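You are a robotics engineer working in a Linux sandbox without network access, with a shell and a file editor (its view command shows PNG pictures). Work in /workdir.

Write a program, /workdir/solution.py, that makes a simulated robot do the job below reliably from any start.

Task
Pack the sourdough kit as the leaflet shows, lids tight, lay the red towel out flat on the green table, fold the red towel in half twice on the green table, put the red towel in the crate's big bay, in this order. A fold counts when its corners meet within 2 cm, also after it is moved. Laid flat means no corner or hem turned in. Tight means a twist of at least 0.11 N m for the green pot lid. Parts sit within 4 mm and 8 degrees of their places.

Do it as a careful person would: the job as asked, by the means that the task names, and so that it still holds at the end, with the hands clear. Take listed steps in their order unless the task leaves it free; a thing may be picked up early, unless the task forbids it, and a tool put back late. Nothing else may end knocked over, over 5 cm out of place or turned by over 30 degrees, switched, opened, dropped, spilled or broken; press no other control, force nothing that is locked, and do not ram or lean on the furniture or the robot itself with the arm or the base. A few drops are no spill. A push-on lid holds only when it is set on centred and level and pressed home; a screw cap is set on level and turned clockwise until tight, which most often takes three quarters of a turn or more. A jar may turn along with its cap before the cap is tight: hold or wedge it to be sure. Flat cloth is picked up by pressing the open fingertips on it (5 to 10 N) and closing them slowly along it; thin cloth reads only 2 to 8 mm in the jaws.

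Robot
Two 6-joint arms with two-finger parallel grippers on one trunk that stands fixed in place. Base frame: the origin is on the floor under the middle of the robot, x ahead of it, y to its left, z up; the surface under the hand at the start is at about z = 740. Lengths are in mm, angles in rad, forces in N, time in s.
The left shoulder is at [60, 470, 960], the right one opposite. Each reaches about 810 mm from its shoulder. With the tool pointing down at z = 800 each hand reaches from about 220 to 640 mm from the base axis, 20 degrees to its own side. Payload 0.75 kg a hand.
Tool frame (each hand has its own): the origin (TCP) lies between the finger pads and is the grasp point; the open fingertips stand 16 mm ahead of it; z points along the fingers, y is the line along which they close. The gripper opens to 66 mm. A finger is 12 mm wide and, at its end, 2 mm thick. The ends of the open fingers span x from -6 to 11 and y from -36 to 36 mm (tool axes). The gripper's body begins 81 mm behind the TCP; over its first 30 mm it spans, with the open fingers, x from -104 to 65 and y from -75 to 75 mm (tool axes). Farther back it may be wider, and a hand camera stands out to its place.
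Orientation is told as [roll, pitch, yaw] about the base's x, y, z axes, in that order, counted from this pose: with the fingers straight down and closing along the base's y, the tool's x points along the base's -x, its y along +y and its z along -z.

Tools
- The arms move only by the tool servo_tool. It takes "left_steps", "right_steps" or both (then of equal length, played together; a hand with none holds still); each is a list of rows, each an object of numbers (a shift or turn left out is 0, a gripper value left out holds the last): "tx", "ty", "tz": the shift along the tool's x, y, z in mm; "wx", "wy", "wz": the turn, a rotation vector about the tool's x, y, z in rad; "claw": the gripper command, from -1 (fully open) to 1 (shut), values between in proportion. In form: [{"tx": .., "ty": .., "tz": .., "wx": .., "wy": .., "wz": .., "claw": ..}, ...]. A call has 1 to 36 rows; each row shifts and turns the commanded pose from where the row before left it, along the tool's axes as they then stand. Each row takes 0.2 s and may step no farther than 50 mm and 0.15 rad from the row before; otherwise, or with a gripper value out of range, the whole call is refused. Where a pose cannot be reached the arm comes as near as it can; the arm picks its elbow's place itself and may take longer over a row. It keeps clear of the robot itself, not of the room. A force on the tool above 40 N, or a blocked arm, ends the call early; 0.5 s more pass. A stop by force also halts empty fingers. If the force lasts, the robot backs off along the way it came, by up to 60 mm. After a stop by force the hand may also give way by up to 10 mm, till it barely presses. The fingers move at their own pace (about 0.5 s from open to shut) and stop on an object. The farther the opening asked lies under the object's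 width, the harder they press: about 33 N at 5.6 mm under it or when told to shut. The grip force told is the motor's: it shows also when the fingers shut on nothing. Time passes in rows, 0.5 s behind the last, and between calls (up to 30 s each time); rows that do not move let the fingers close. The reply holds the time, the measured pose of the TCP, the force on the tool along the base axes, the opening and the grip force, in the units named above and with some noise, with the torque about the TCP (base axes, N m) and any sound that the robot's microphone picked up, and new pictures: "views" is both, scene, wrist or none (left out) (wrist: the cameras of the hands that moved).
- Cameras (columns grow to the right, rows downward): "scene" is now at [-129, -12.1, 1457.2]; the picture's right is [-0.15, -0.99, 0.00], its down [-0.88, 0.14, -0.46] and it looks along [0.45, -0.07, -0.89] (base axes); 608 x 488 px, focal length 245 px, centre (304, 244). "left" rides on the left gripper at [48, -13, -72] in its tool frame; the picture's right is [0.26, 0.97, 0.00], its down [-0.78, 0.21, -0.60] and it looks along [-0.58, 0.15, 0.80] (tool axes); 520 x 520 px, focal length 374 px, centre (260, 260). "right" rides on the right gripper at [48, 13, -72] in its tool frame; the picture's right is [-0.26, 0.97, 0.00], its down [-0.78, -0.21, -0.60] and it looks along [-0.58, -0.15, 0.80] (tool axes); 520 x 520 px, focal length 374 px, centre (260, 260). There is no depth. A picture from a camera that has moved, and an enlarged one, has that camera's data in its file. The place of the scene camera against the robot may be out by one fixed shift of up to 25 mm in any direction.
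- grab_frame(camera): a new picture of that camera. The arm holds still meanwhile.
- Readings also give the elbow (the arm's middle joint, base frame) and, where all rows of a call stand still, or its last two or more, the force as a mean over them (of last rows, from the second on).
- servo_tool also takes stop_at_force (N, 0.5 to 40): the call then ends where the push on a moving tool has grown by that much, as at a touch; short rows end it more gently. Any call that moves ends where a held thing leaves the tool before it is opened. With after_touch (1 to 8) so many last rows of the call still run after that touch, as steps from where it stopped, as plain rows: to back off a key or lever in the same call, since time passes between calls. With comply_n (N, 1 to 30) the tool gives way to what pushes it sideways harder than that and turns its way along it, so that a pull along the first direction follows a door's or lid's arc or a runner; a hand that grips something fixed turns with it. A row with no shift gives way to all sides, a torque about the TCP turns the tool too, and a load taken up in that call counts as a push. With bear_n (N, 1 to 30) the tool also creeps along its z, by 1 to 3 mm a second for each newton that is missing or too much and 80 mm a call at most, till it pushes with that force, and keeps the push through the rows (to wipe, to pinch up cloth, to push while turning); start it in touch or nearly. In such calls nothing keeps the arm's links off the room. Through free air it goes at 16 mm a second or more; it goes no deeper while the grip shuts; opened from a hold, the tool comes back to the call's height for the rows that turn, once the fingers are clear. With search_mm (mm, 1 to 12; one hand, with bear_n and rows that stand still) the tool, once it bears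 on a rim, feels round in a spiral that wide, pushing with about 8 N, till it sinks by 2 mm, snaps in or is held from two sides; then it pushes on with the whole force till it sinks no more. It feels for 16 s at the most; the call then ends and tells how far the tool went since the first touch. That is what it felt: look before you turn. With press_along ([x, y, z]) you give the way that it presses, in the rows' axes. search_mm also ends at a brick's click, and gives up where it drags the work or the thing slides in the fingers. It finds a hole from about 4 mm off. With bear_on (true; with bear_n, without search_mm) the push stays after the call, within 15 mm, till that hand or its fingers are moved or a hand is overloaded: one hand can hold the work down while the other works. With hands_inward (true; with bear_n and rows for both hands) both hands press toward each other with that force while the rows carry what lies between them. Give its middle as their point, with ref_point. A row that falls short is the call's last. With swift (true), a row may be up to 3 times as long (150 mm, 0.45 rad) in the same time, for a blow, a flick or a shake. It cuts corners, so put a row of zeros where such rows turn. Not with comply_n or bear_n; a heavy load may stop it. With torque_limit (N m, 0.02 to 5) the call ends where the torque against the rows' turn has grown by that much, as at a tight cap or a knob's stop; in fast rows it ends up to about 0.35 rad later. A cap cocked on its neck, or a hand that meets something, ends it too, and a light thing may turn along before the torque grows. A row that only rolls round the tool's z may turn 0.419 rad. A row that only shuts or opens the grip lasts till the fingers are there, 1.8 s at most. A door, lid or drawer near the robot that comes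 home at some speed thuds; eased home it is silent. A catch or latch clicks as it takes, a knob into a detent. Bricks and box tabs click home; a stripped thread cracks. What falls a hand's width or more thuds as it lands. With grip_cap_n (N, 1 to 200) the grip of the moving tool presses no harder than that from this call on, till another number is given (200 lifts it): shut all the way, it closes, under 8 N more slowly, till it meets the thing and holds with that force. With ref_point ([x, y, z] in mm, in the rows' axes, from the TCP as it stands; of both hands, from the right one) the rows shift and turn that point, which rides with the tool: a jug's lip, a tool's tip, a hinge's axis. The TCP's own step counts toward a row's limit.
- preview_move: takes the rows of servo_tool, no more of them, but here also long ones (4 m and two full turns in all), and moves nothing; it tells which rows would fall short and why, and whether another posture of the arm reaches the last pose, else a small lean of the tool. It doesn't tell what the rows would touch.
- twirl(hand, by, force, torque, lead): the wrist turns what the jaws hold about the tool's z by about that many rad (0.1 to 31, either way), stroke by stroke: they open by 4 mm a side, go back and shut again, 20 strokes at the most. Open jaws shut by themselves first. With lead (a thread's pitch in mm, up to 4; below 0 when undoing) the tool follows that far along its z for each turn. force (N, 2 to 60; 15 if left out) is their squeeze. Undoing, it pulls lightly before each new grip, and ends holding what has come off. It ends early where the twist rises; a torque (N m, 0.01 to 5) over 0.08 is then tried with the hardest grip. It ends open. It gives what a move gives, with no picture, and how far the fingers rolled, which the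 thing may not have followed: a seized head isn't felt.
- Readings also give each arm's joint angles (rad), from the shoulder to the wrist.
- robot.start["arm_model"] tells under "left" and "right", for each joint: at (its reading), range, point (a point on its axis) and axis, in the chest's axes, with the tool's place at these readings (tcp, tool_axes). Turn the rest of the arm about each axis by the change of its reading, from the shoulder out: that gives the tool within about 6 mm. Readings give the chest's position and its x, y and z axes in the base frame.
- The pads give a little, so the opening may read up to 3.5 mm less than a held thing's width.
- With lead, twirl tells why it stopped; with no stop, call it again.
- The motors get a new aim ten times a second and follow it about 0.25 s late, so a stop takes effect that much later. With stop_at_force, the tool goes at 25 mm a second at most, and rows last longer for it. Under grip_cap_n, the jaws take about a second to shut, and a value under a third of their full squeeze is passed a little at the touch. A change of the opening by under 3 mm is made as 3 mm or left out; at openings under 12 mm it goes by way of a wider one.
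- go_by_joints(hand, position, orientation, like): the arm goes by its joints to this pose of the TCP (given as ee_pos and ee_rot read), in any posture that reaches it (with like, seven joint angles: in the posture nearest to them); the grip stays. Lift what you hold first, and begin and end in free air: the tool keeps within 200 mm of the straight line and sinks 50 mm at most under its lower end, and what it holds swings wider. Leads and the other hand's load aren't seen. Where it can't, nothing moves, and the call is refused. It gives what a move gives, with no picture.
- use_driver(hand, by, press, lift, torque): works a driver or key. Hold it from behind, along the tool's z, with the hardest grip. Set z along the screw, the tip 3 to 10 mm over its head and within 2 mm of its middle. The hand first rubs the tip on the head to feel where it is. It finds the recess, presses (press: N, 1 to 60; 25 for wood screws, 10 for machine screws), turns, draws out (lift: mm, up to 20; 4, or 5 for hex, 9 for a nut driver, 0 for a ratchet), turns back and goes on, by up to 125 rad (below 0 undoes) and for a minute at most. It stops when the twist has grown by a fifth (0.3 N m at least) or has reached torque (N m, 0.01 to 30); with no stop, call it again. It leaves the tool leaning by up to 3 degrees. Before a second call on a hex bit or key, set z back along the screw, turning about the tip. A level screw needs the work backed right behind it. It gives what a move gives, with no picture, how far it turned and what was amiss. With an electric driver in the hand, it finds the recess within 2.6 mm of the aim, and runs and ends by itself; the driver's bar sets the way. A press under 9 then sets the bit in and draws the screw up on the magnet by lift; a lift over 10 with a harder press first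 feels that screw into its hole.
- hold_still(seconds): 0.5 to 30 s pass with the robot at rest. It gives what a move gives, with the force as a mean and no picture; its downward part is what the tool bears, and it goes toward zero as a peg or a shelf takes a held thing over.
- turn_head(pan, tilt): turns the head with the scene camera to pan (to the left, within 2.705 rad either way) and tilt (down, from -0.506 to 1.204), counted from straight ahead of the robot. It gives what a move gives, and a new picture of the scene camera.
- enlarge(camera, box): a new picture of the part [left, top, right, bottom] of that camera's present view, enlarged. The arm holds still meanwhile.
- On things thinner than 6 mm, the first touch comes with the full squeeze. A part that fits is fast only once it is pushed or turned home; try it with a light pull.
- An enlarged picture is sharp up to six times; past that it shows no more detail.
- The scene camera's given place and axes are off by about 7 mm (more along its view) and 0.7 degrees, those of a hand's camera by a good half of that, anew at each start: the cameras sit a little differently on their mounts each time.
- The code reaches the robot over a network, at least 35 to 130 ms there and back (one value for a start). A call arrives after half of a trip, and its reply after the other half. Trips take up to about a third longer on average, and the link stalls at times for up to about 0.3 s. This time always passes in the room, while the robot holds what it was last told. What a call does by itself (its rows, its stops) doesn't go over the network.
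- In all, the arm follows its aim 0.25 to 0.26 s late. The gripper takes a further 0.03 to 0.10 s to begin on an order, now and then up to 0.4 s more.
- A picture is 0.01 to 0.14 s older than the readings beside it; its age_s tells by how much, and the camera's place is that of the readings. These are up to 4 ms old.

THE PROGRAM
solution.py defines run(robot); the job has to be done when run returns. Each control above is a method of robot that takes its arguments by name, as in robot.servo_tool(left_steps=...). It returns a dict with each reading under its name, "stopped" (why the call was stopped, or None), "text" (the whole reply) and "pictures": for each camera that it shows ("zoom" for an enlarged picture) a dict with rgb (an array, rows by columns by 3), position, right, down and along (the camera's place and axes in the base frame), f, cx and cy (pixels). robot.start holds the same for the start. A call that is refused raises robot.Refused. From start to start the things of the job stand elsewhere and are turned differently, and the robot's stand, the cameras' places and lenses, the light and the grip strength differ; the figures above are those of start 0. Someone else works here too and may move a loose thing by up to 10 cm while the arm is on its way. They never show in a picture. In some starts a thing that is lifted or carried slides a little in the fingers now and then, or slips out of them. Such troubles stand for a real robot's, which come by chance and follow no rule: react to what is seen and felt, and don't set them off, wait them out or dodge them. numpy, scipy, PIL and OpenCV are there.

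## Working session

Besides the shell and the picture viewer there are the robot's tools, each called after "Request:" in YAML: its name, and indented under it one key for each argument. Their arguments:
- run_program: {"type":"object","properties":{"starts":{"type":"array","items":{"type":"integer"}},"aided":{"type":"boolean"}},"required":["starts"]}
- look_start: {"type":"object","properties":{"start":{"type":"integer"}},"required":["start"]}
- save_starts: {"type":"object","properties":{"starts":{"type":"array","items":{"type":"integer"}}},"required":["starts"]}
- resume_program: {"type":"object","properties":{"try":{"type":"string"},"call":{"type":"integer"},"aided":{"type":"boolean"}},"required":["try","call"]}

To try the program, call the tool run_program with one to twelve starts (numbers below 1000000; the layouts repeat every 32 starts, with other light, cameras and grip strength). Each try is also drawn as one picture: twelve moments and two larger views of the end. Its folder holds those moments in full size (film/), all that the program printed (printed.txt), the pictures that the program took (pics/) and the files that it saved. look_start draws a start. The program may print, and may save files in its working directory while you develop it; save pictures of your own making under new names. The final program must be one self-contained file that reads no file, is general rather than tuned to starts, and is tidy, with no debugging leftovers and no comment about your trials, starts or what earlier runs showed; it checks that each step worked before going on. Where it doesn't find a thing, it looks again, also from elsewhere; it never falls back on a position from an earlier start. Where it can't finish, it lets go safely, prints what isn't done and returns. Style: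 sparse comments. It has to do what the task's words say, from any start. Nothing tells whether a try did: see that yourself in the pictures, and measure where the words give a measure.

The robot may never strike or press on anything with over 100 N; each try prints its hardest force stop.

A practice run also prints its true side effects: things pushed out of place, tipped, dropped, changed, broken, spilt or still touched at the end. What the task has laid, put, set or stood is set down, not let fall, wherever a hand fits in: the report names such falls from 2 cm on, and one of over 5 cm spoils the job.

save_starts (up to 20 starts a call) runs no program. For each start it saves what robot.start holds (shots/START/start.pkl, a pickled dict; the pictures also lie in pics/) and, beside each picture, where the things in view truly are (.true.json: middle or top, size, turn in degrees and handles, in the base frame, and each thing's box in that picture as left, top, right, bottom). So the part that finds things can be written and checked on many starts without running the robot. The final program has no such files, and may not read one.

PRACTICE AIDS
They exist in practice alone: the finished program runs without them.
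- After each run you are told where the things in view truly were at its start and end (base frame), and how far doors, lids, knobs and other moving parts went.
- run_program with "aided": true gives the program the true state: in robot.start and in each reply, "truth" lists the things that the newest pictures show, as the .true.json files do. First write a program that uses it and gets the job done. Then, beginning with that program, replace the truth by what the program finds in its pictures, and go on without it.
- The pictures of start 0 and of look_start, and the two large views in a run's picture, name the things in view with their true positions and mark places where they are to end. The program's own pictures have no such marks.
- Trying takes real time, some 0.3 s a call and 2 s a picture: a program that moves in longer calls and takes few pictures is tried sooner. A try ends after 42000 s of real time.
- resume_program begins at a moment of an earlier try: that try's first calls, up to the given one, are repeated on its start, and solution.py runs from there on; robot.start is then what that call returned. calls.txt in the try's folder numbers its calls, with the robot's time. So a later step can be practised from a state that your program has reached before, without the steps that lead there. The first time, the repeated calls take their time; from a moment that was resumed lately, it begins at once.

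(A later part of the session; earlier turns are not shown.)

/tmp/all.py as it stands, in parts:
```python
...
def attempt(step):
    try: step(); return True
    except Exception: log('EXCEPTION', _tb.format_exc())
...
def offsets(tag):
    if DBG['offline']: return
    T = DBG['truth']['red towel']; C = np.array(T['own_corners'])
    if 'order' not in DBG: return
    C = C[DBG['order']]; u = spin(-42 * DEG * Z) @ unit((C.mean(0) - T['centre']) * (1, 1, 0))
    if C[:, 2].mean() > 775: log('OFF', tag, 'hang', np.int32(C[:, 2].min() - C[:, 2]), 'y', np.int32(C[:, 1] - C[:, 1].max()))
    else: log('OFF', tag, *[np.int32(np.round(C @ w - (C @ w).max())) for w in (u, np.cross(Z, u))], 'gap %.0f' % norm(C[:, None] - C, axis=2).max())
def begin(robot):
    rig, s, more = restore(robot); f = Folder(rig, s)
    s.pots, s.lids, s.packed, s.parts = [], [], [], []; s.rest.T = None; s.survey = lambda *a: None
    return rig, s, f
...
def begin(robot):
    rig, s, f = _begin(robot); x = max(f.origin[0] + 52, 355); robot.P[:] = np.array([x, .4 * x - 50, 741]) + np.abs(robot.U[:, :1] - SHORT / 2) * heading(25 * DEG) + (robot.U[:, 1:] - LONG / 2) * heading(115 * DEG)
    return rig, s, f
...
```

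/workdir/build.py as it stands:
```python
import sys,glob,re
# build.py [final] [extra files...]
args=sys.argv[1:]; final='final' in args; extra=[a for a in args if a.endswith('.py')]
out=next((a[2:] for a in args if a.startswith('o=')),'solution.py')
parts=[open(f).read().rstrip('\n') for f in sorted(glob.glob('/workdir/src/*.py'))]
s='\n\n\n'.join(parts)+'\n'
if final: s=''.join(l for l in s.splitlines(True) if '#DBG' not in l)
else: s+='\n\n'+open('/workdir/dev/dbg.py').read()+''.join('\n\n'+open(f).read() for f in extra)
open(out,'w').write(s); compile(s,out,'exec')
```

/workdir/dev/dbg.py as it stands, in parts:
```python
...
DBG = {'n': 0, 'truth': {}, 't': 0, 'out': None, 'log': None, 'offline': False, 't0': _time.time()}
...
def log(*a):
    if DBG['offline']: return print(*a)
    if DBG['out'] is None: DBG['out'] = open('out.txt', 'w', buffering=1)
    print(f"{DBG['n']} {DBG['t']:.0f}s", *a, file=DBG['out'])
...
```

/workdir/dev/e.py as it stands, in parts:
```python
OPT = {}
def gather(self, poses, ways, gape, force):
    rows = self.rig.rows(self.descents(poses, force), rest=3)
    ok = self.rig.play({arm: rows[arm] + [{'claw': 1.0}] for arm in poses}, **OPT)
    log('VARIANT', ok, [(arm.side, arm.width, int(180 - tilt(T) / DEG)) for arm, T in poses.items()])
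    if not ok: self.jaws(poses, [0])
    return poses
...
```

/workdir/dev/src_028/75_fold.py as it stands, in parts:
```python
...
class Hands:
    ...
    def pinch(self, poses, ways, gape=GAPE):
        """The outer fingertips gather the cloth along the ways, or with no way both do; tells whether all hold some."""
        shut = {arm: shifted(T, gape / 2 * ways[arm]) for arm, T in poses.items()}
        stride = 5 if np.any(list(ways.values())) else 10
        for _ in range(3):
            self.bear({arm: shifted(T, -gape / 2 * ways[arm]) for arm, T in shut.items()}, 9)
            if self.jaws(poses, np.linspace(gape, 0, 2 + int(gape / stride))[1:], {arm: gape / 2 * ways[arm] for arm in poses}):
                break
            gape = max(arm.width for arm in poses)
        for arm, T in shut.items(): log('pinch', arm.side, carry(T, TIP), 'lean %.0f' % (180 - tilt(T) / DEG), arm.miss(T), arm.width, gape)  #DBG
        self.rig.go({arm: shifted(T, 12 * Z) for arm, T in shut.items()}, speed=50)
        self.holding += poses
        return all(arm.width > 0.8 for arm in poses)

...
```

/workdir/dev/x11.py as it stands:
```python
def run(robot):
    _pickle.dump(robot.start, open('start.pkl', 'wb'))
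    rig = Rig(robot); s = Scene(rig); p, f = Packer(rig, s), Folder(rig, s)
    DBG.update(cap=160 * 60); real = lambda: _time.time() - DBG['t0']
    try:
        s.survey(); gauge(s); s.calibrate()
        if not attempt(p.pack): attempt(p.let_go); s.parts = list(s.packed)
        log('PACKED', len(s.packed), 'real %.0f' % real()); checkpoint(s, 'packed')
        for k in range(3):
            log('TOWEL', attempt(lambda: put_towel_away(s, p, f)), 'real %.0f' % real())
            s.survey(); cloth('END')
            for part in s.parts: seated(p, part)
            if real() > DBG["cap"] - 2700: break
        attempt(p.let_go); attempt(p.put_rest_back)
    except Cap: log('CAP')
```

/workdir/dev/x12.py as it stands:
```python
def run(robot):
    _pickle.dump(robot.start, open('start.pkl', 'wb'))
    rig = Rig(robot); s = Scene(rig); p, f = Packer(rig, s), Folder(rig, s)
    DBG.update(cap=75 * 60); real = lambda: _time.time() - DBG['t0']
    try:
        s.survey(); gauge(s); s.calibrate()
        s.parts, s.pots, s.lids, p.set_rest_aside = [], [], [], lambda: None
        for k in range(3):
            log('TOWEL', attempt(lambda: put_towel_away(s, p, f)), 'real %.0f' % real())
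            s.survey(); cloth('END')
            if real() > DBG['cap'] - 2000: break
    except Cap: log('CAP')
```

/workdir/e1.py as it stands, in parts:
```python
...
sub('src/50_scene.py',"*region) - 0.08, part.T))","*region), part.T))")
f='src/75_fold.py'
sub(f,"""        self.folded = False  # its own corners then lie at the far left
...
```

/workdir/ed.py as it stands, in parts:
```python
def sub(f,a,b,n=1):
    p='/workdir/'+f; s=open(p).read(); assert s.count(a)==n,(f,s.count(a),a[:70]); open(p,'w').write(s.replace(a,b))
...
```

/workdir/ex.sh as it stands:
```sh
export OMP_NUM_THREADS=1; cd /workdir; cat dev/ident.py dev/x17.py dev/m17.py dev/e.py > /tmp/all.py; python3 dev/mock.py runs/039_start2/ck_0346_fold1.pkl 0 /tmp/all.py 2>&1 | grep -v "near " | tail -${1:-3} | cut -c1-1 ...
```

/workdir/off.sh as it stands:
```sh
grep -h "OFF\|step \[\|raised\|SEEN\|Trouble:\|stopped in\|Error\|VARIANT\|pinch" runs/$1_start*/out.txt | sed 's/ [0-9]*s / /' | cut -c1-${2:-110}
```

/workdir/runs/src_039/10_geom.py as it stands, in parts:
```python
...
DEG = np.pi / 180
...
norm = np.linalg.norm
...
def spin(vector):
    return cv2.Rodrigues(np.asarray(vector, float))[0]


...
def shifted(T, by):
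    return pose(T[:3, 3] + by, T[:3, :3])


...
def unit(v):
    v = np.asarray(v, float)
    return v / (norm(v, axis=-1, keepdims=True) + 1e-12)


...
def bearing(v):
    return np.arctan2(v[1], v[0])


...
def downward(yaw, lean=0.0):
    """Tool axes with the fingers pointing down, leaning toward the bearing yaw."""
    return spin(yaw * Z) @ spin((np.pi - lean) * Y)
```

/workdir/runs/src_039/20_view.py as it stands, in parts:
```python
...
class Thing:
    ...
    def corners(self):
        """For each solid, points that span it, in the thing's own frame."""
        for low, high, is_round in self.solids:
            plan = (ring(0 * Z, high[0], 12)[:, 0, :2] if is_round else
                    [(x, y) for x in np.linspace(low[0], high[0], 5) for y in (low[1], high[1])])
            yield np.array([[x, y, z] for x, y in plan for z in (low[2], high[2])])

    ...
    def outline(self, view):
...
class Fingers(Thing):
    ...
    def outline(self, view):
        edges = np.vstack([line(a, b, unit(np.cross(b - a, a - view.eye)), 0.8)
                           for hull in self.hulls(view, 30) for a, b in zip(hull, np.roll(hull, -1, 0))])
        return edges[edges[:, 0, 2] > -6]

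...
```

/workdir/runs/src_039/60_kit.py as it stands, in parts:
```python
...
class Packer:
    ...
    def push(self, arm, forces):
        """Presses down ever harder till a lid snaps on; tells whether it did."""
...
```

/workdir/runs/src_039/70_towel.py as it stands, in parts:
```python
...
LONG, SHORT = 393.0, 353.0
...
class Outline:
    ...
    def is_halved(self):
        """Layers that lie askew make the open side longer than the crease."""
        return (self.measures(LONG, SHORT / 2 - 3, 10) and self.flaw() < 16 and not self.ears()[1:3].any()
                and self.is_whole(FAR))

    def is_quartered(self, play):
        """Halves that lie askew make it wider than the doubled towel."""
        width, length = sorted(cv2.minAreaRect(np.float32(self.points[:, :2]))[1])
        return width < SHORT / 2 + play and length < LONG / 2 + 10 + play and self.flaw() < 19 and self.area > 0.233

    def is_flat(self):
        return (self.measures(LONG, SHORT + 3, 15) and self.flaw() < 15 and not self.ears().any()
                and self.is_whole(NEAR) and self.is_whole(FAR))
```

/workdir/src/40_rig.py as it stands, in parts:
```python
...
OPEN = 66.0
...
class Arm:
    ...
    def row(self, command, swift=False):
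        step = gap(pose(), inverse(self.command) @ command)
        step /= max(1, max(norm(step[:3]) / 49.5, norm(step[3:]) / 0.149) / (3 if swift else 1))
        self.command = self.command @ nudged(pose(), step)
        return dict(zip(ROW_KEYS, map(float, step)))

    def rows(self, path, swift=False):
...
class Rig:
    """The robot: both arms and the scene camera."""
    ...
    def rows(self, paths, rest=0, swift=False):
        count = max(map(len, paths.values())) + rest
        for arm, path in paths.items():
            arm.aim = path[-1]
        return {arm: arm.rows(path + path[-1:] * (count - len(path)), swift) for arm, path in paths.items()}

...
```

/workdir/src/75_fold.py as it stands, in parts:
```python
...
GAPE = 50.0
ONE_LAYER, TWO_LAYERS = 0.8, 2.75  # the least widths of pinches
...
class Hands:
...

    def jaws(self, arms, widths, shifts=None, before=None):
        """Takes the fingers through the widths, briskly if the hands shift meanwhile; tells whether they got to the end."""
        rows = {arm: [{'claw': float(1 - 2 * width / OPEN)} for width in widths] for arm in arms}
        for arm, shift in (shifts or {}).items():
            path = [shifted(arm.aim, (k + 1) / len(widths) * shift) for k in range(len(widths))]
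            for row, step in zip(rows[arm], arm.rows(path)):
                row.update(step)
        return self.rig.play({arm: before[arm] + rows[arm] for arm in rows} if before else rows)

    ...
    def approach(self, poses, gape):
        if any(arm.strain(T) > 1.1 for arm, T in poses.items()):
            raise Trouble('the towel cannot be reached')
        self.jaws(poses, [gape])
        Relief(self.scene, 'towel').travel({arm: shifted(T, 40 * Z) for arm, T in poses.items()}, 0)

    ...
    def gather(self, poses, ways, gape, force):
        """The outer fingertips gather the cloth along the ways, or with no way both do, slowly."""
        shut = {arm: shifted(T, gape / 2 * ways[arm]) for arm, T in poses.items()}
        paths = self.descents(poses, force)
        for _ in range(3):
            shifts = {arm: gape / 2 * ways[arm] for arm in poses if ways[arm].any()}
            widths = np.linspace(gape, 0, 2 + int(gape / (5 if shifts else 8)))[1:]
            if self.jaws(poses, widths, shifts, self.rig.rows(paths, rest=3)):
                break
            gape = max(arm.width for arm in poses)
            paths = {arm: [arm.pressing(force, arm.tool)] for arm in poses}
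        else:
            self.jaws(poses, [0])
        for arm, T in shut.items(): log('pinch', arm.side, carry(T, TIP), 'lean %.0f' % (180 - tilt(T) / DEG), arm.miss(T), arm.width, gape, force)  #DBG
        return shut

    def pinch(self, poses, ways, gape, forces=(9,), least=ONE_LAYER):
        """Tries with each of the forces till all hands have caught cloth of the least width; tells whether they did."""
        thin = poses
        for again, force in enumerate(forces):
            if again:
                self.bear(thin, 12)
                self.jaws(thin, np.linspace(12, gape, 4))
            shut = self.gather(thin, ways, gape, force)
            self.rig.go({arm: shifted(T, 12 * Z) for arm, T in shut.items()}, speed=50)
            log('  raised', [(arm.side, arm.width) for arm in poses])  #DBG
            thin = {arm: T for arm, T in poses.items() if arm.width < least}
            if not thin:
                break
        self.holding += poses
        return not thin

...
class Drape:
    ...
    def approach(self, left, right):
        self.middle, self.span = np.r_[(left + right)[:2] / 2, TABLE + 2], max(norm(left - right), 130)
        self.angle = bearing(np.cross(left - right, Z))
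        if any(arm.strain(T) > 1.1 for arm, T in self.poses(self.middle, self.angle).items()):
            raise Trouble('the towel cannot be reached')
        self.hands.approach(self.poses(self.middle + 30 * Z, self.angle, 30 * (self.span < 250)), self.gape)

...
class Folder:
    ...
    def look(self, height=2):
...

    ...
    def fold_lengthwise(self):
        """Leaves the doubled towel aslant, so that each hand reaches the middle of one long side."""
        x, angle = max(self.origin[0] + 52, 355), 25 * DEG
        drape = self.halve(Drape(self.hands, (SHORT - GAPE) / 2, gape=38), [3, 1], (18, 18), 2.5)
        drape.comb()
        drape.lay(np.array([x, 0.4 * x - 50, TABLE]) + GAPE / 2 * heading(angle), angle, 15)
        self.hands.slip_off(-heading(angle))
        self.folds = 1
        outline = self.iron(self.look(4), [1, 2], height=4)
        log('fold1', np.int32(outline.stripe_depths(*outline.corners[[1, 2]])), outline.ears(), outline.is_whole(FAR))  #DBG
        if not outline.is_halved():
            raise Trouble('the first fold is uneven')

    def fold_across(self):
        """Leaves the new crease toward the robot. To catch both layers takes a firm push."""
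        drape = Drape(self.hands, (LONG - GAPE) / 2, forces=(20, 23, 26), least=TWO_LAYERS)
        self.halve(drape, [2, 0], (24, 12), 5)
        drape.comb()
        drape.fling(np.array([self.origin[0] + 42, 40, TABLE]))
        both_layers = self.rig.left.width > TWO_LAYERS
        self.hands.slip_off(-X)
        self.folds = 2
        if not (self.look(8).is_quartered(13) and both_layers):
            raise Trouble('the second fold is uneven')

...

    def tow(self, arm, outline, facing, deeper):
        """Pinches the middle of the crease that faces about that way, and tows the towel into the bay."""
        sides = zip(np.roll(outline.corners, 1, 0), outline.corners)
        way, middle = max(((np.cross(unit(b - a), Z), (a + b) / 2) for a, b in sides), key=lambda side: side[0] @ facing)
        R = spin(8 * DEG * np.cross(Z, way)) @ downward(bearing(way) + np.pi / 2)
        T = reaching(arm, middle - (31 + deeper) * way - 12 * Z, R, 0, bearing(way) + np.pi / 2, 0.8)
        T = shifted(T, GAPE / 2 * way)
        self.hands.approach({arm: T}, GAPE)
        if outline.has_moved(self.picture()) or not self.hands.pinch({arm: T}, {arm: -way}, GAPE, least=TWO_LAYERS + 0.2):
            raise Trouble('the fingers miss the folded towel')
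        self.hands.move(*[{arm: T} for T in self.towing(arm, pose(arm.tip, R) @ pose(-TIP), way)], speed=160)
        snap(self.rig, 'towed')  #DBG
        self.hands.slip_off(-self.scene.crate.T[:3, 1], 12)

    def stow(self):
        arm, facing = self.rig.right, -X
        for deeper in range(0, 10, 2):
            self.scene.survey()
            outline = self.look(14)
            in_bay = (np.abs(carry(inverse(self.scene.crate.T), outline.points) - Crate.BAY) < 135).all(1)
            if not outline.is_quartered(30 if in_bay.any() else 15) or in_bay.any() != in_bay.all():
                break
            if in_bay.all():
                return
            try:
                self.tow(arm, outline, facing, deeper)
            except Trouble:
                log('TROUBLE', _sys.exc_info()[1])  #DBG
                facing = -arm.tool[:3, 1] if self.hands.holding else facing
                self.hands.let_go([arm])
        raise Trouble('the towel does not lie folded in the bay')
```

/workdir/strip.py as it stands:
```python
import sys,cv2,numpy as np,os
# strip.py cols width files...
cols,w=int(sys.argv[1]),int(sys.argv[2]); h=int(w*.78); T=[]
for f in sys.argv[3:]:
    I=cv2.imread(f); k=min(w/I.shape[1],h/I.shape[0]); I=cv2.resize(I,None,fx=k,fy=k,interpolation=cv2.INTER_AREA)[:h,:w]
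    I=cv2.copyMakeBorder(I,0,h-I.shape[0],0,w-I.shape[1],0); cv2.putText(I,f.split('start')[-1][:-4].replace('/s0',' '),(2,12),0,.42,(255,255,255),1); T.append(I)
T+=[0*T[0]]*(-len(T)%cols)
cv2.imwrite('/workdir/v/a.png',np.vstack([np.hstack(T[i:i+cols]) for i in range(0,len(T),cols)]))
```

Request:
resume_program:
  try: "039_start2"
  call: 346
  aided: true

```text
start 2: the program crashed; ended at 612 s after 29 calls; force stops 0; side effects: sk starter on the floor; sk flour on the floor; sk flour lid on the floor; sk seed on the floor; sk seed lid on the floor; sk salt on the floor; picture: runs/045_start2/film.png
truly, at the start (base frame, mm): sourdough kit crate middle [601.0, -340.0, 758.0], turned -119.0 degrees; starter pot middle [514.0, 232.0, 771.0], turned 154.0 degrees; flour pot middle [348.0, 358.0, 768.0], turned -118.0 degrees; seed pot middle [606.0, 85.0, 765.0], turned -117.0 degrees; salt pot middle [610.0, 405.0, 762.0], turned -74.0 degrees; round flour brush middle [424.0, 236.0, 768.0], turned 0.0 degrees; small bowl scraper middle [533.0, 440.0, 776.0], turned -112.0 degrees; green pot lid middle [604.0, 278.0, 747.0], turned 161.0 degrees; yellow pot lid middle [488.0, 95.0, 747.0], turned -158.0 degrees; purple pot lid middle [507.0, 334.0, 747.0], turned -180.0 degrees; blue pot lid middle [320.0, 178.0, 747.0], turned -120.0 degrees; red towel middle [410.0, -37.0, 758.0], its own corners [[470.0, 22.0, 741.0], [540.0, -83.0, 752.0], [350.0, -58.0, 741.0], [351.0, 77.0, 741.0]], 29% lying open; green table top [600.0, -20.0, 740.0], turned -90.0 degrees; crate's big bay top [656.0, -370.0, 745.0], turned -119.0 degrees; scraper rest middle [533.0, 440.0, 749.0], turned -112.0 degrees
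truly, at the end (base frame, mm): sourdough kit crate middle [464.0, -419.0, 758.0], turned -9.0 degrees; green pot lid middle [591.0, 351.0, 747.0], turned 164.0 degrees; red towel middle [466.0, 138.0, 744.0], its own corners [[604.0, -3.0, 741.0], [606.0, 0.0, 741.0], [491.0, 331.0, 747.0], [482.0, 334.0, 745.0]], 46% lying open; green table top [600.0, -20.0, 740.0], turned -90.0 degrees; crate's big bay top [474.0, -358.0, 745.0], turned -9.0 degrees; sourdough kit leaflet middle [779.0, 267.0, 873.0], turned -91.0 degrees
Traceback (most recent call last):
  File "solution.py", line 2832, in run
    h.approach({arm: T}, GAPE); trial({arm: T}); rig.park()
    ~~~~~~~~~~^^^^^^^^^^^^^^^^
  File "solution.py", line 2037, in approach
    Relief(self.scene, 'towel').travel({arm: shifted(T, 40 * Z) for arm, T in poses.items()}, 0)
    ~~~~~~~~~~~~~~~~~~~~~~~~~~~~~~~~~~^^^^^^^^^^^^^^^^^^^^^^^^^^^^^^^^^^^^^^^^^^^^^^^^^^^^^^^^^^
  File "solution.py", line 1287, in travel
    raise Trouble('an arm is held up')
<run_path>.Trouble: an arm is held up
```

```bash
cd /workdir && bash off.sh 045; python3 strip.py 3 400 runs/045*/s*held*.jpg
```

```text
7 VARIANT True [('left', 6.4, 16), ('right', 7.8, 33)]
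8   raised [('left', 2.9), ('right', 5.8)]
18 VARIANT True [('left', 3.2, 28)]
19   raised [('left', 2.9)]
```

```bash
cd /workdir && tail -5 runs/045*/out.txt | cut -c1-260; ls runs/045*/s*held*.jpg
```

```text
24 604s   look area 0.448 flaw 13.2 [366.  172.1 358.6 169. ] [[444, -63], [605, -1], [486, 337], [326, 283]] [([564, 168], 131), ([493, 333], 92), ([325, 282], 87), ([448, -63], 86), ([600, -4], 103)]
24 604s   CLOTH  [[604, -3, 741], [606, 0, 741], [491, 331, 747], [482, 334, 745]] 0.46 763.0 {}
26 611s   ! servo_tool {'right hand out of reach, approached as far as the arm can': 'row 24 (row 24: joint 2 at its end (1 is at the shoulder); short by 5.0 mm and 0.0 rad)'}
27 612s   ! servo_tool {'right hand out of reach, approached as far as the arm can': 'row 1 (row 1: joint 2 at its end (1 is at the shoulder); short by 23.0 mm and 0.017 rad)'}
28 612s   ! servo_tool {'right hand out of reach, approached as far as the arm can': 'row 1 (row 1: joint 2 at its end (1 is at the shoulder); short by 25.0 mm and 0.017 rad)'}
runs/045_start2/s0008_held_left.jpg
runs/045_start2/s0009_held_right.jpg
runs/045_start2/s0019_held_left.jpg
```

View /workdir/v/a.png

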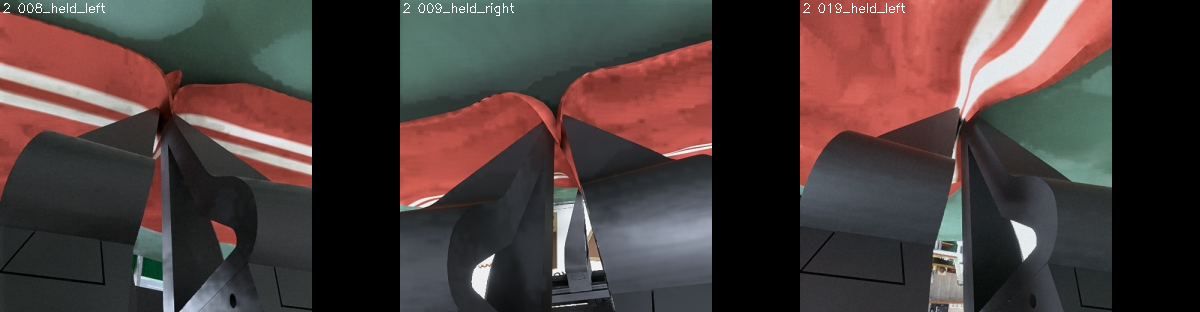

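```bash
cd /workdir && grep -n "grip_cap_n" src/*.py | cut -c1-170; sed -n '/def set_rest_aside/,$p' src/60_kit.py
```

```text
    def set_rest_aside(self):
        """Takes the scraper's rest out of the towel's way."""
        near, left, _ = carry(self.scene.table.T, [-350, 600, 0])
        corner = np.array([max(near + 55, 295), min(left - 32, 500), TABLE])
        places = [standing(corner + (x, -22 * abs(np.sin(yaw)), 0), yaw) for x in (0, 70, 140) for yaw in np.arange(8) * np.pi / 4]
        self.move_rest(places, lambda T: T[:3, 3] @ ASIDE > min(corner @ ASIDE - 30, 240))

    def put_rest_back(self):
        home = self.scene.home
        self.move_rest([home], lambda T: norm(gap(home, T)[:3]) < 15 and norm(gap(home, T)[3:]) < 10 * DEG)

    def fetch(self, part):
        """Gets the part into the right hand, by way of the table where one hand cannot do it."""
        for _ in range(8):
            if part is self.scene.scraper:
                if self.pass_scraper():
                    return
                continue
            arm, hold, spot = self.next_hop(part)
            if self.take(arm, part, hold):
                if spot is None:
                    return
                self.put_down(arm, spot)
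        raise Trouble(f'the {part.name} cannot be brought to its seat')

    def advance(self, part):
        arm, lids = self.rig.right, self.scene.lids
        if part is self.scene.scraper:
            self.fetch(part)
            self.slot_in(arm)
            self.feel_blade(arm)
        elif part in lids or norm(part.foot - self.seat(part)[:3, 3]) > 4:
            self.fetch(part)
            self.rig.sounds = ''
            self.insert(arm)
            finish = self.screw_lid if part is lids[0] else self.press_lid if part in lids else self.release
            finish(arm)
        log('DONE', part.name)  #DBG
        seated(self, part)  #DBG
        self.scene.packed.append(part)
        self.scene.follow_crate()

    def let_go(self):
        """Sets down whatever the hands hold, and lifts them clear."""
        for arm in sorted(self.rig.arms, key=lambda arm: bool(arm.load)):
            if arm.load:
                relief = Relief(self.scene, arm.load)
                spots = list(self.free_spots(relief, arm.load.radius + 14))
                spots += [arm.load.posed(spot[:3, 3] + arm.load.width / 2 * Z, yaw, True) for spot in spots for yaw in range(6)]
                with contextlib.suppress(Trouble, ValueError):
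                    self.put_down(arm, min(spots, key=lambda T: self.over_spot(relief, arm, T)[0] + 99 * tilt(T)))
            if arm.load or arm.tool[2, 3] < 860:
                self.release(arm)
            self.rig.park([arm])

    def pack(self):
        scene, drags = self.scene, 0
        for _ in range(len(scene.parts) + 20):
            part = next((part for part in scene.parts if part not in scene.packed), None)
            if part is None:
                return
            try:
                scene.search()
                if part.T is None:
                    raise Trouble(f'the {part.name} is nowhere to be seen')
                if drags < 5 and not self.crate_is_handy():
                    drags += 1
                    self.drag_crate(self.shortfall)
                else:
                    self.advance(part)
            except Trouble as trouble:
                log('TROUBLE', trouble)  #DBG
                self.let_go()
            scene.survey(part)
            truth(part); truth(scene.crate)  #DBG
        raise Trouble('not packed: ' + ', '.join(part.name for part in scene.parts if part not in scene.packed))
```

```bash
cd /workdir && export OMP_NUM_THREADS=1 && python3 - <<'E'
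from ed import *
f='src/75_fold.py'
sub(f,'''    def gather(self, poses, ways, gape, force):
        """The outer fingertips gather the cloth along the ways, or with no way both do, slowly."""''','''    def gather(self, poses, ways, gape, force, stride):
        """The outer fingertips gather the cloth along the ways, or with no way both do; the jaws close by stride a row."""''')
sub(f,"2 + int(gape / (5 if shifts else 8))","2 + int(gape / stride)")
sub(f,"forces=(9,), least=ONE_LAYER):","forces=(9,), least=ONE_LAYER, stride=5):")
sub(f,"self.gather(thin, ways, gape, force)","self.gather(thin, ways, gape, force, stride)")
sub(f,"(SHORT - GAPE) / 2, gape=38)","(SHORT - GAPE) / 2, gape=38, stride=8)")
sub(f,"forces=(20, 23, 26), least=TWO_LAYERS)","forces=(20, 23, 26), least=TWO_LAYERS, stride=OPEN)")
sub(f,"""        if not (self.look(8).is_quartered(13) and both_layers):""","""        outline = self.look(8)
        log('fold2', both_layers, '%.0f' % outline.notch(), np.int32(sorted(cv2.minAreaRect(np.float32(outline.points[:, :2]))[1])))  #DBG
        if not (both_layers and outline.is_quartered(11) and outline.notch() < 21):""")
sub('src/70_towel.py','''    def is_flat(self):''','''    def notch(self):
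        """How far apart the corners of the layers show at the far left."""
        corner = self.corners[2]
        a, b = unit(corner - self.corners[[1, 3]])
        close = self.points[norm(self.points - corner, axis=1) < 48]
        return norm(close[(close @ (a + 0.45 * b)).argmax()] - close[(close @ (b + 0.45 * a)).argmax()])

    def is_flat(self):''')
sub(f,'''    def tow(self, arm, outline, facing, deeper):
        """Pinches the middle of the crease that faces about that way, and tows the towel into the bay."""''','''    def tow(self, arm, outline, facing, lean, inside):
        """Pinches the middle of the crease that faces about that way, and tows the towel into the bay.

        The inner fingertip lands that far inside the crease; the lean takes the outer one down to the table."""''')
sub(f,"R = spin(8 * DEG * np.cross(Z, way)) @ downward(bearing(way) + np.pi / 2)","R, gape = spin(lean * DEG * np.cross(Z, way)) @ downward(bearing(way) + np.pi / 2), inside + 19")
sub(f,"middle - (31 + deeper) * way","middle - inside * way")
sub(f,"""        T = shifted(T, GAPE / 2 * way)
        self.hands.approach({arm: T}, GAPE)""","""        T = shifted(T, gape / 2 * way)
        self.hands.approach({arm: T}, gape)""")
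sub(f,"{arm: -way}, GAPE, least=","{arm: -way}, gape, least=")
sub(f,"for deeper in range(0, 10, 2):","for lean, inside in ((8, 31), (7, 36), (5, 42), (8, 33), (4, 46), (7, 38)):")
sub(f,"self.tow(arm, outline, facing, deeper)","self.tow(arm, outline, facing, lean, inside)")
E
cat > dev/x18.py <<'E'
_play = Rig.play
def play(self, rows, **options):
    last = list(rows.values())[0]
    if DBG.pop('capped', None): options['grip_cap_n'] = 200
    elif DBG.get('slow') and len(last) > 3 and last[-1] == {'claw': 1.0} and 'claw' not in last[-2]: options['grip_cap_n'] = DBG['capped'] = 45; log('VARIANT cap')
    return _play(self, rows, **options)
Rig.play = play
E
cat dev/x18.py - > dev/e.py <<'E'
def run(robot):
    rig, s, f = begin(robot); DBG['order'] = [2, 3, 0, 1]; DBG['slow'] = True
    attempt(f.fold_across); offsets('end')
E
bash ex.sh 3
```

```text
Trouble: the towel cannot be reached

time 80.40000000000046
```

Request:
resume_program:
  try: "039_start2"
  call: 346
  aided: true

```text
start 2: the program ran to its end; ended at 605 s after 24 calls; force stops 0; side effects: sk starter on the floor; sk flour on the floor; sk flour lid on the floor; sk seed on the floor; sk seed lid on the floor; sk salt on the floor; picture: runs/046_start2/film.png
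truly, at the start (base frame, mm): sourdough kit crate middle [601.0, -340.0, 758.0], turned -119.0 degrees; starter pot middle [514.0, 232.0, 771.0], turned 154.0 degrees; flour pot middle [348.0, 358.0, 768.0], turned -118.0 degrees; seed pot middle [606.0, 85.0, 765.0], turned -117.0 degrees; salt pot middle [610.0, 405.0, 762.0], turned -74.0 degrees; round flour brush middle [424.0, 236.0, 768.0], turned 0.0 degrees; small bowl scraper middle [533.0, 440.0, 776.0], turned -112.0 degrees; green pot lid middle [604.0, 278.0, 747.0], turned 161.0 degrees; yellow pot lid middle [488.0, 95.0, 747.0], turned -158.0 degrees; purple pot lid middle [507.0, 334.0, 747.0], turned -180.0 degrees; blue pot lid middle [320.0, 178.0, 747.0], turned -120.0 degrees; red towel middle [410.0, -37.0, 758.0], its own corners [[470.0, 22.0, 741.0], [540.0, -83.0, 752.0], [350.0, -58.0, 741.0], [351.0, 77.0, 741.0]], 29% lying open; green table top [600.0, -20.0, 740.0], turned -90.0 degrees; crate's big bay top [656.0, -370.0, 745.0], turned -119.0 degrees; scraper rest middle [533.0, 440.0, 749.0], turned -112.0 degrees
truly, at the end (base frame, mm): sourdough kit crate middle [464.0, -419.0, 758.0], turned -9.0 degrees; starter pot middle [342.0, 652.0, 31.0], turned -142.0 degrees; flour pot middle [322.0, 600.0, 28.0], turned -4.0 degrees; small bowl scraper middle [373.0, 730.0, 2.0], turned -177.0 degrees; green pot lid middle [591.0, 351.0, 747.0], turned 164.0 degrees; yellow pot lid middle [419.0, 759.0, 11.0], turned -5.0 degrees; purple pot lid middle [452.0, 728.0, 15.0], turned 36.0 degrees; blue pot lid middle [369.0, 725.0, 11.0], turned 60.0 degrees; red towel middle [392.0, 42.0, 744.0], its own corners [[490.0, 127.0, 743.0], [488.0, 128.0, 745.0], [476.0, 128.0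, 742.0], [489.0, 118.0, 743.0]], 25% lying open; green table top [600.0, -20.0, 740.0], turned -90.0 degrees; crate's big bay top [474.0, -358.0, 745.0], turned -9.0 degrees
```

```bash
cd /workdir && grep -h "OFF\|raised\|Trouble:\|stopped in\|Error\|VARIANT\|pinch\|fold2" runs/046*/out.txt | cut -c1-110; sed -i "s/DBG\['slow'\] = True/DBG['slow'] = False/" dev/e.py; python3 build.py dev/ident.py dev/state.py dev/x17.py dev/e.py
```

```text
8 569s VARIANT cap
9 577s pinch left [511.9 159.4 742. ] lean 17 [-1.3  0.9  0.7] 7.0 50.0 20
9 577s pinch right [387.9 101.  742. ] lean 33 [-0.9  2.5  0.1] 3.8 50.0 20
10 579s   raised [('left', 5.2), ('right', 3.8)]
11 581s OFF lifted hang [-11  -1   0  -7] y [  0 -34 -49 -71]
13 591s OFF hung [-26 -23  -8   0] [  0 -13 -24 -30] gap 40
15 594s OFF laid [-14  -2   0  -3] [  0 -10  -1   0] gap 16
23 605s fold2 True 10 [180 206]
23 605s OFF end [-14  -1   0  -2] [  0 -10  -1   0] gap 16
```

Request:
resume_program:
  try: "039_start2"
  call: 346
  aided: true

```text
start 2: the program ran to its end; ended at 618 s after 28 calls; force stops 0; side effects: sk starter on the floor; sk flour on the floor; sk flour lid on the floor; sk seed on the floor; sk seed lid on the floor; sk salt on the floor; picture: runs/047_start2/film.png
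truly, at the start (base frame, mm): sourdough kit crate middle [601.0, -340.0, 758.0], turned -119.0 degrees; starter pot middle [514.0, 232.0, 771.0], turned 154.0 degrees; flour pot middle [348.0, 358.0, 768.0], turned -118.0 degrees; seed pot middle [606.0, 85.0, 765.0], turned -117.0 degrees; salt pot middle [610.0, 405.0, 762.0], turned -74.0 degrees; round flour brush middle [424.0, 236.0, 768.0], turned 0.0 degrees; small bowl scraper middle [533.0, 440.0, 776.0], turned -112.0 degrees; green pot lid middle [604.0, 278.0, 747.0], turned 161.0 degrees; yellow pot lid middle [488.0, 95.0, 747.0], turned -158.0 degrees; purple pot lid middle [507.0, 334.0, 747.0], turned -180.0 degrees; blue pot lid middle [320.0, 178.0, 747.0], turned -120.0 degrees; red towel middle [410.0, -37.0, 758.0], its own corners [[470.0, 22.0, 741.0], [540.0, -83.0, 752.0], [350.0, -58.0, 741.0], [351.0, 77.0, 741.0]], 29% lying open; green table top [600.0, -20.0, 740.0], turned -90.0 degrees; crate's big bay top [656.0, -370.0, 745.0], turned -119.0 degrees; scraper rest middle [533.0, 440.0, 749.0], turned -112.0 degrees
truly, at the end (base frame, mm): sourdough kit crate middle [464.0, -419.0, 758.0], turned -9.0 degrees; starter pot middle [342.0, 652.0, 31.0], turned -142.0 degrees; flour pot middle [322.0, 600.0, 28.0], turned -4.0 degrees; small bowl scraper middle [373.0, 730.0, 2.0], turned -177.0 degrees; green pot lid middle [591.0, 351.0, 747.0], turned 164.0 degrees; yellow pot lid middle [419.0, 759.0, 11.0], turned -5.0 degrees; purple pot lid middle [452.0, 728.0, 15.0], turned 36.0 degrees; blue pot lid middle [369.0, 725.0, 11.0], turned 60.0 degrees; red towel middle [398.0, 19.0, 748.0], its own corners [[449.0, 4.0, 741.0], [467.0, 142.0, 741.0], [476.0, 123.0,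 741.0], [443.0, -6.0, 741.0]], 30% lying open; green table top [600.0, -20.0, 740.0], turned -90.0 degrees; crate's big bay top [474.0, -358.0, 745.0], turned -9.0 degrees
```

```bash
cd /workdir && grep -h "OFF\|raised\|Trouble:\|stopped in\|Error\|VARIANT\|pinch\|fold2" runs/047*/out.txt | cut -c1-110
```

```text
9 577s pinch left [511.9 159.4 742. ] lean 17 [-1.2 -1.   0.7] 6.7 50.0 20
9 577s pinch right [387.9 101.  742. ] lean 33 [0.1 1.1 0.4] 9.0 50.0 20
10 579s   raised [('left', 2.6), ('right', 3.5)]
13 590s pinch left [511.9 159.4 742. ] lean 17 [-0.5  1.8  1. ] 10.4 50.0 23
14 592s   raised [('left', 9.9), ('right', 3.5)]
15 594s OFF lifted hang [-40  -2   0 -57] y [  0 -43 -57 -13]
17 604s OFF hung [ -26 -141 -113    0] [-23   0 -37 -38] gap 149
19 607s OFF laid [  0 -27 -20 -11] [ -18 -148 -137    0] gap 149
27 618s fold2 True 10 [227 237]
<run_path>.Trouble: the second fold is uneven
27 618s OFF end [  0 -23 -18 -10] [ -18 -149 -139    0] gap 150
```

```bash
cd /workdir && export OMP_NUM_THREADS=1 && python3 - <<'E'
from ed import *
f='src/75_fold.py'
sub(f,"def jaws(self, arms, widths, shifts=None, before=None):","def jaws(self, arms, widths, shifts=None, before=None, **options):")
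sub(f,"for arm in rows} if before else rows)","for arm in rows} if before else rows, **options)")
sub(f,"def gather(self, poses, ways, gape, force, stride):","def gather(self, poses, ways, gape, force, stride=5, **options):")
sub(f,"self.rig.rows(paths, rest=3)):","self.rig.rows(paths, rest=3), **options):")
sub(f,"least=ONE_LAYER, stride=5):","least=ONE_LAYER, **closing):")
sub(f,"self.gather(thin, ways, gape, force, stride)","self.gather(thin, ways, gape, force, **closing)")
sub(f,"for arm, T in shut.items()}, speed=50)","for arm, T in shut.items()}, speed=50, grip_cap_n=200)")
sub(f,"least=TWO_LAYERS, stride=OPEN)","least=TWO_LAYERS, stride=OPEN, grip_cap_n=45)")
sub(f,"To catch both layers takes a firm push.","To catch both layers takes a firm push and one slow stroke.")
sub('src/70_towel.py',"SHORT / 2 - 3, 10)","SHORT / 2 - 5, 10)")
sub('dev/x11.py',"cap=160 * 60","cap=130 * 60")
sub('dev/x11.py','- 2700: break','- 2000: break')
E
(python3 dev/kmock.py 3 2>&1 | tail -2 | cut -c1-200) & (python3 dev/mock.py runs/021_start10/ck_0172_flat.pkl 0 dev/x9.py 2>&1 | grep -v "near " | tail -6 | cut -c1-160) ; wait; cat dev/x9.py; for n in 037 038; do ls -d runs/${n}_* | sed 's/.*start//' | awk '{printf "%d ", $1%32}'; echo; done
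```

```text
felt [ 1.02 -0.01 -0.02] 0.0
time 708.3999999999975
pinch right [339.   48.6 742. ] lean 8 [-2.11 -5.6   0.01] 2.5 50 9
  raised [('right', 2.5)]
  moved True [('right', array([0.22, 0.51, 0.05]), 2.5, 7, [0, 0, 0])]
  look 0.19 75 [317.82 174.45 213.03 176.22] [[414, -481], [463, -313], [498, -103], [336, -172]]
TROUBLE the towel does not lie folded in the bay
time 433.9999999999892
def run(robot):
    global TWO_LAYERS
    rig, s, more = restore(robot); f = Folder(rig, s); p = Packer(rig, s)
    s.pots, s.lids, s.packed, s.parts = [], [], [], []; s.rest.T = None
    s.survey = lambda *a: None; TWO_LAYERS = 1; P0 = robot.P.copy(); Outline.is_quartered = lambda *s: True
    for edge, cx, cy, yaw in ((305, 550, -360, 0), (190, 450, -410, 20)):
        log('VARIANT', edge, cx, cy); s.table.T = standing((edge + 350, 0)); s.crate.T = standing((cx, cy), yaw * DEG); robot.P[:] = P0
        def strip():
            x = max(f.origin[0] + 52, 355); robot.P[:] = np.array([x, .4 * x - 50, 741]) + np.abs(robot.U[:, :1] - SHORT / 2) * heading(25 * DEG) + (robot.U[:, 1:] - LONG / 2) * heading(115 * DEG)
        for step in [lambda: f.flatten(rig.reply['time_s'] + 100), f.fold_lengthwise, strip, f.fold_across, f.stow]:
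            try: step()
            except Trouble as e: log('TROUBLE', e); f.hands.let_go(rig.arms)
17 0 1 4 5 8 10 11 13 14 15 19 
3 6 7 9 20 22 24 25 26 27 28 30 
```

```bash
cd /workdir && python3 build.py dev/ident.py dev/x11.py && cp -r src runs/src_048
```

```text
(no output)
```

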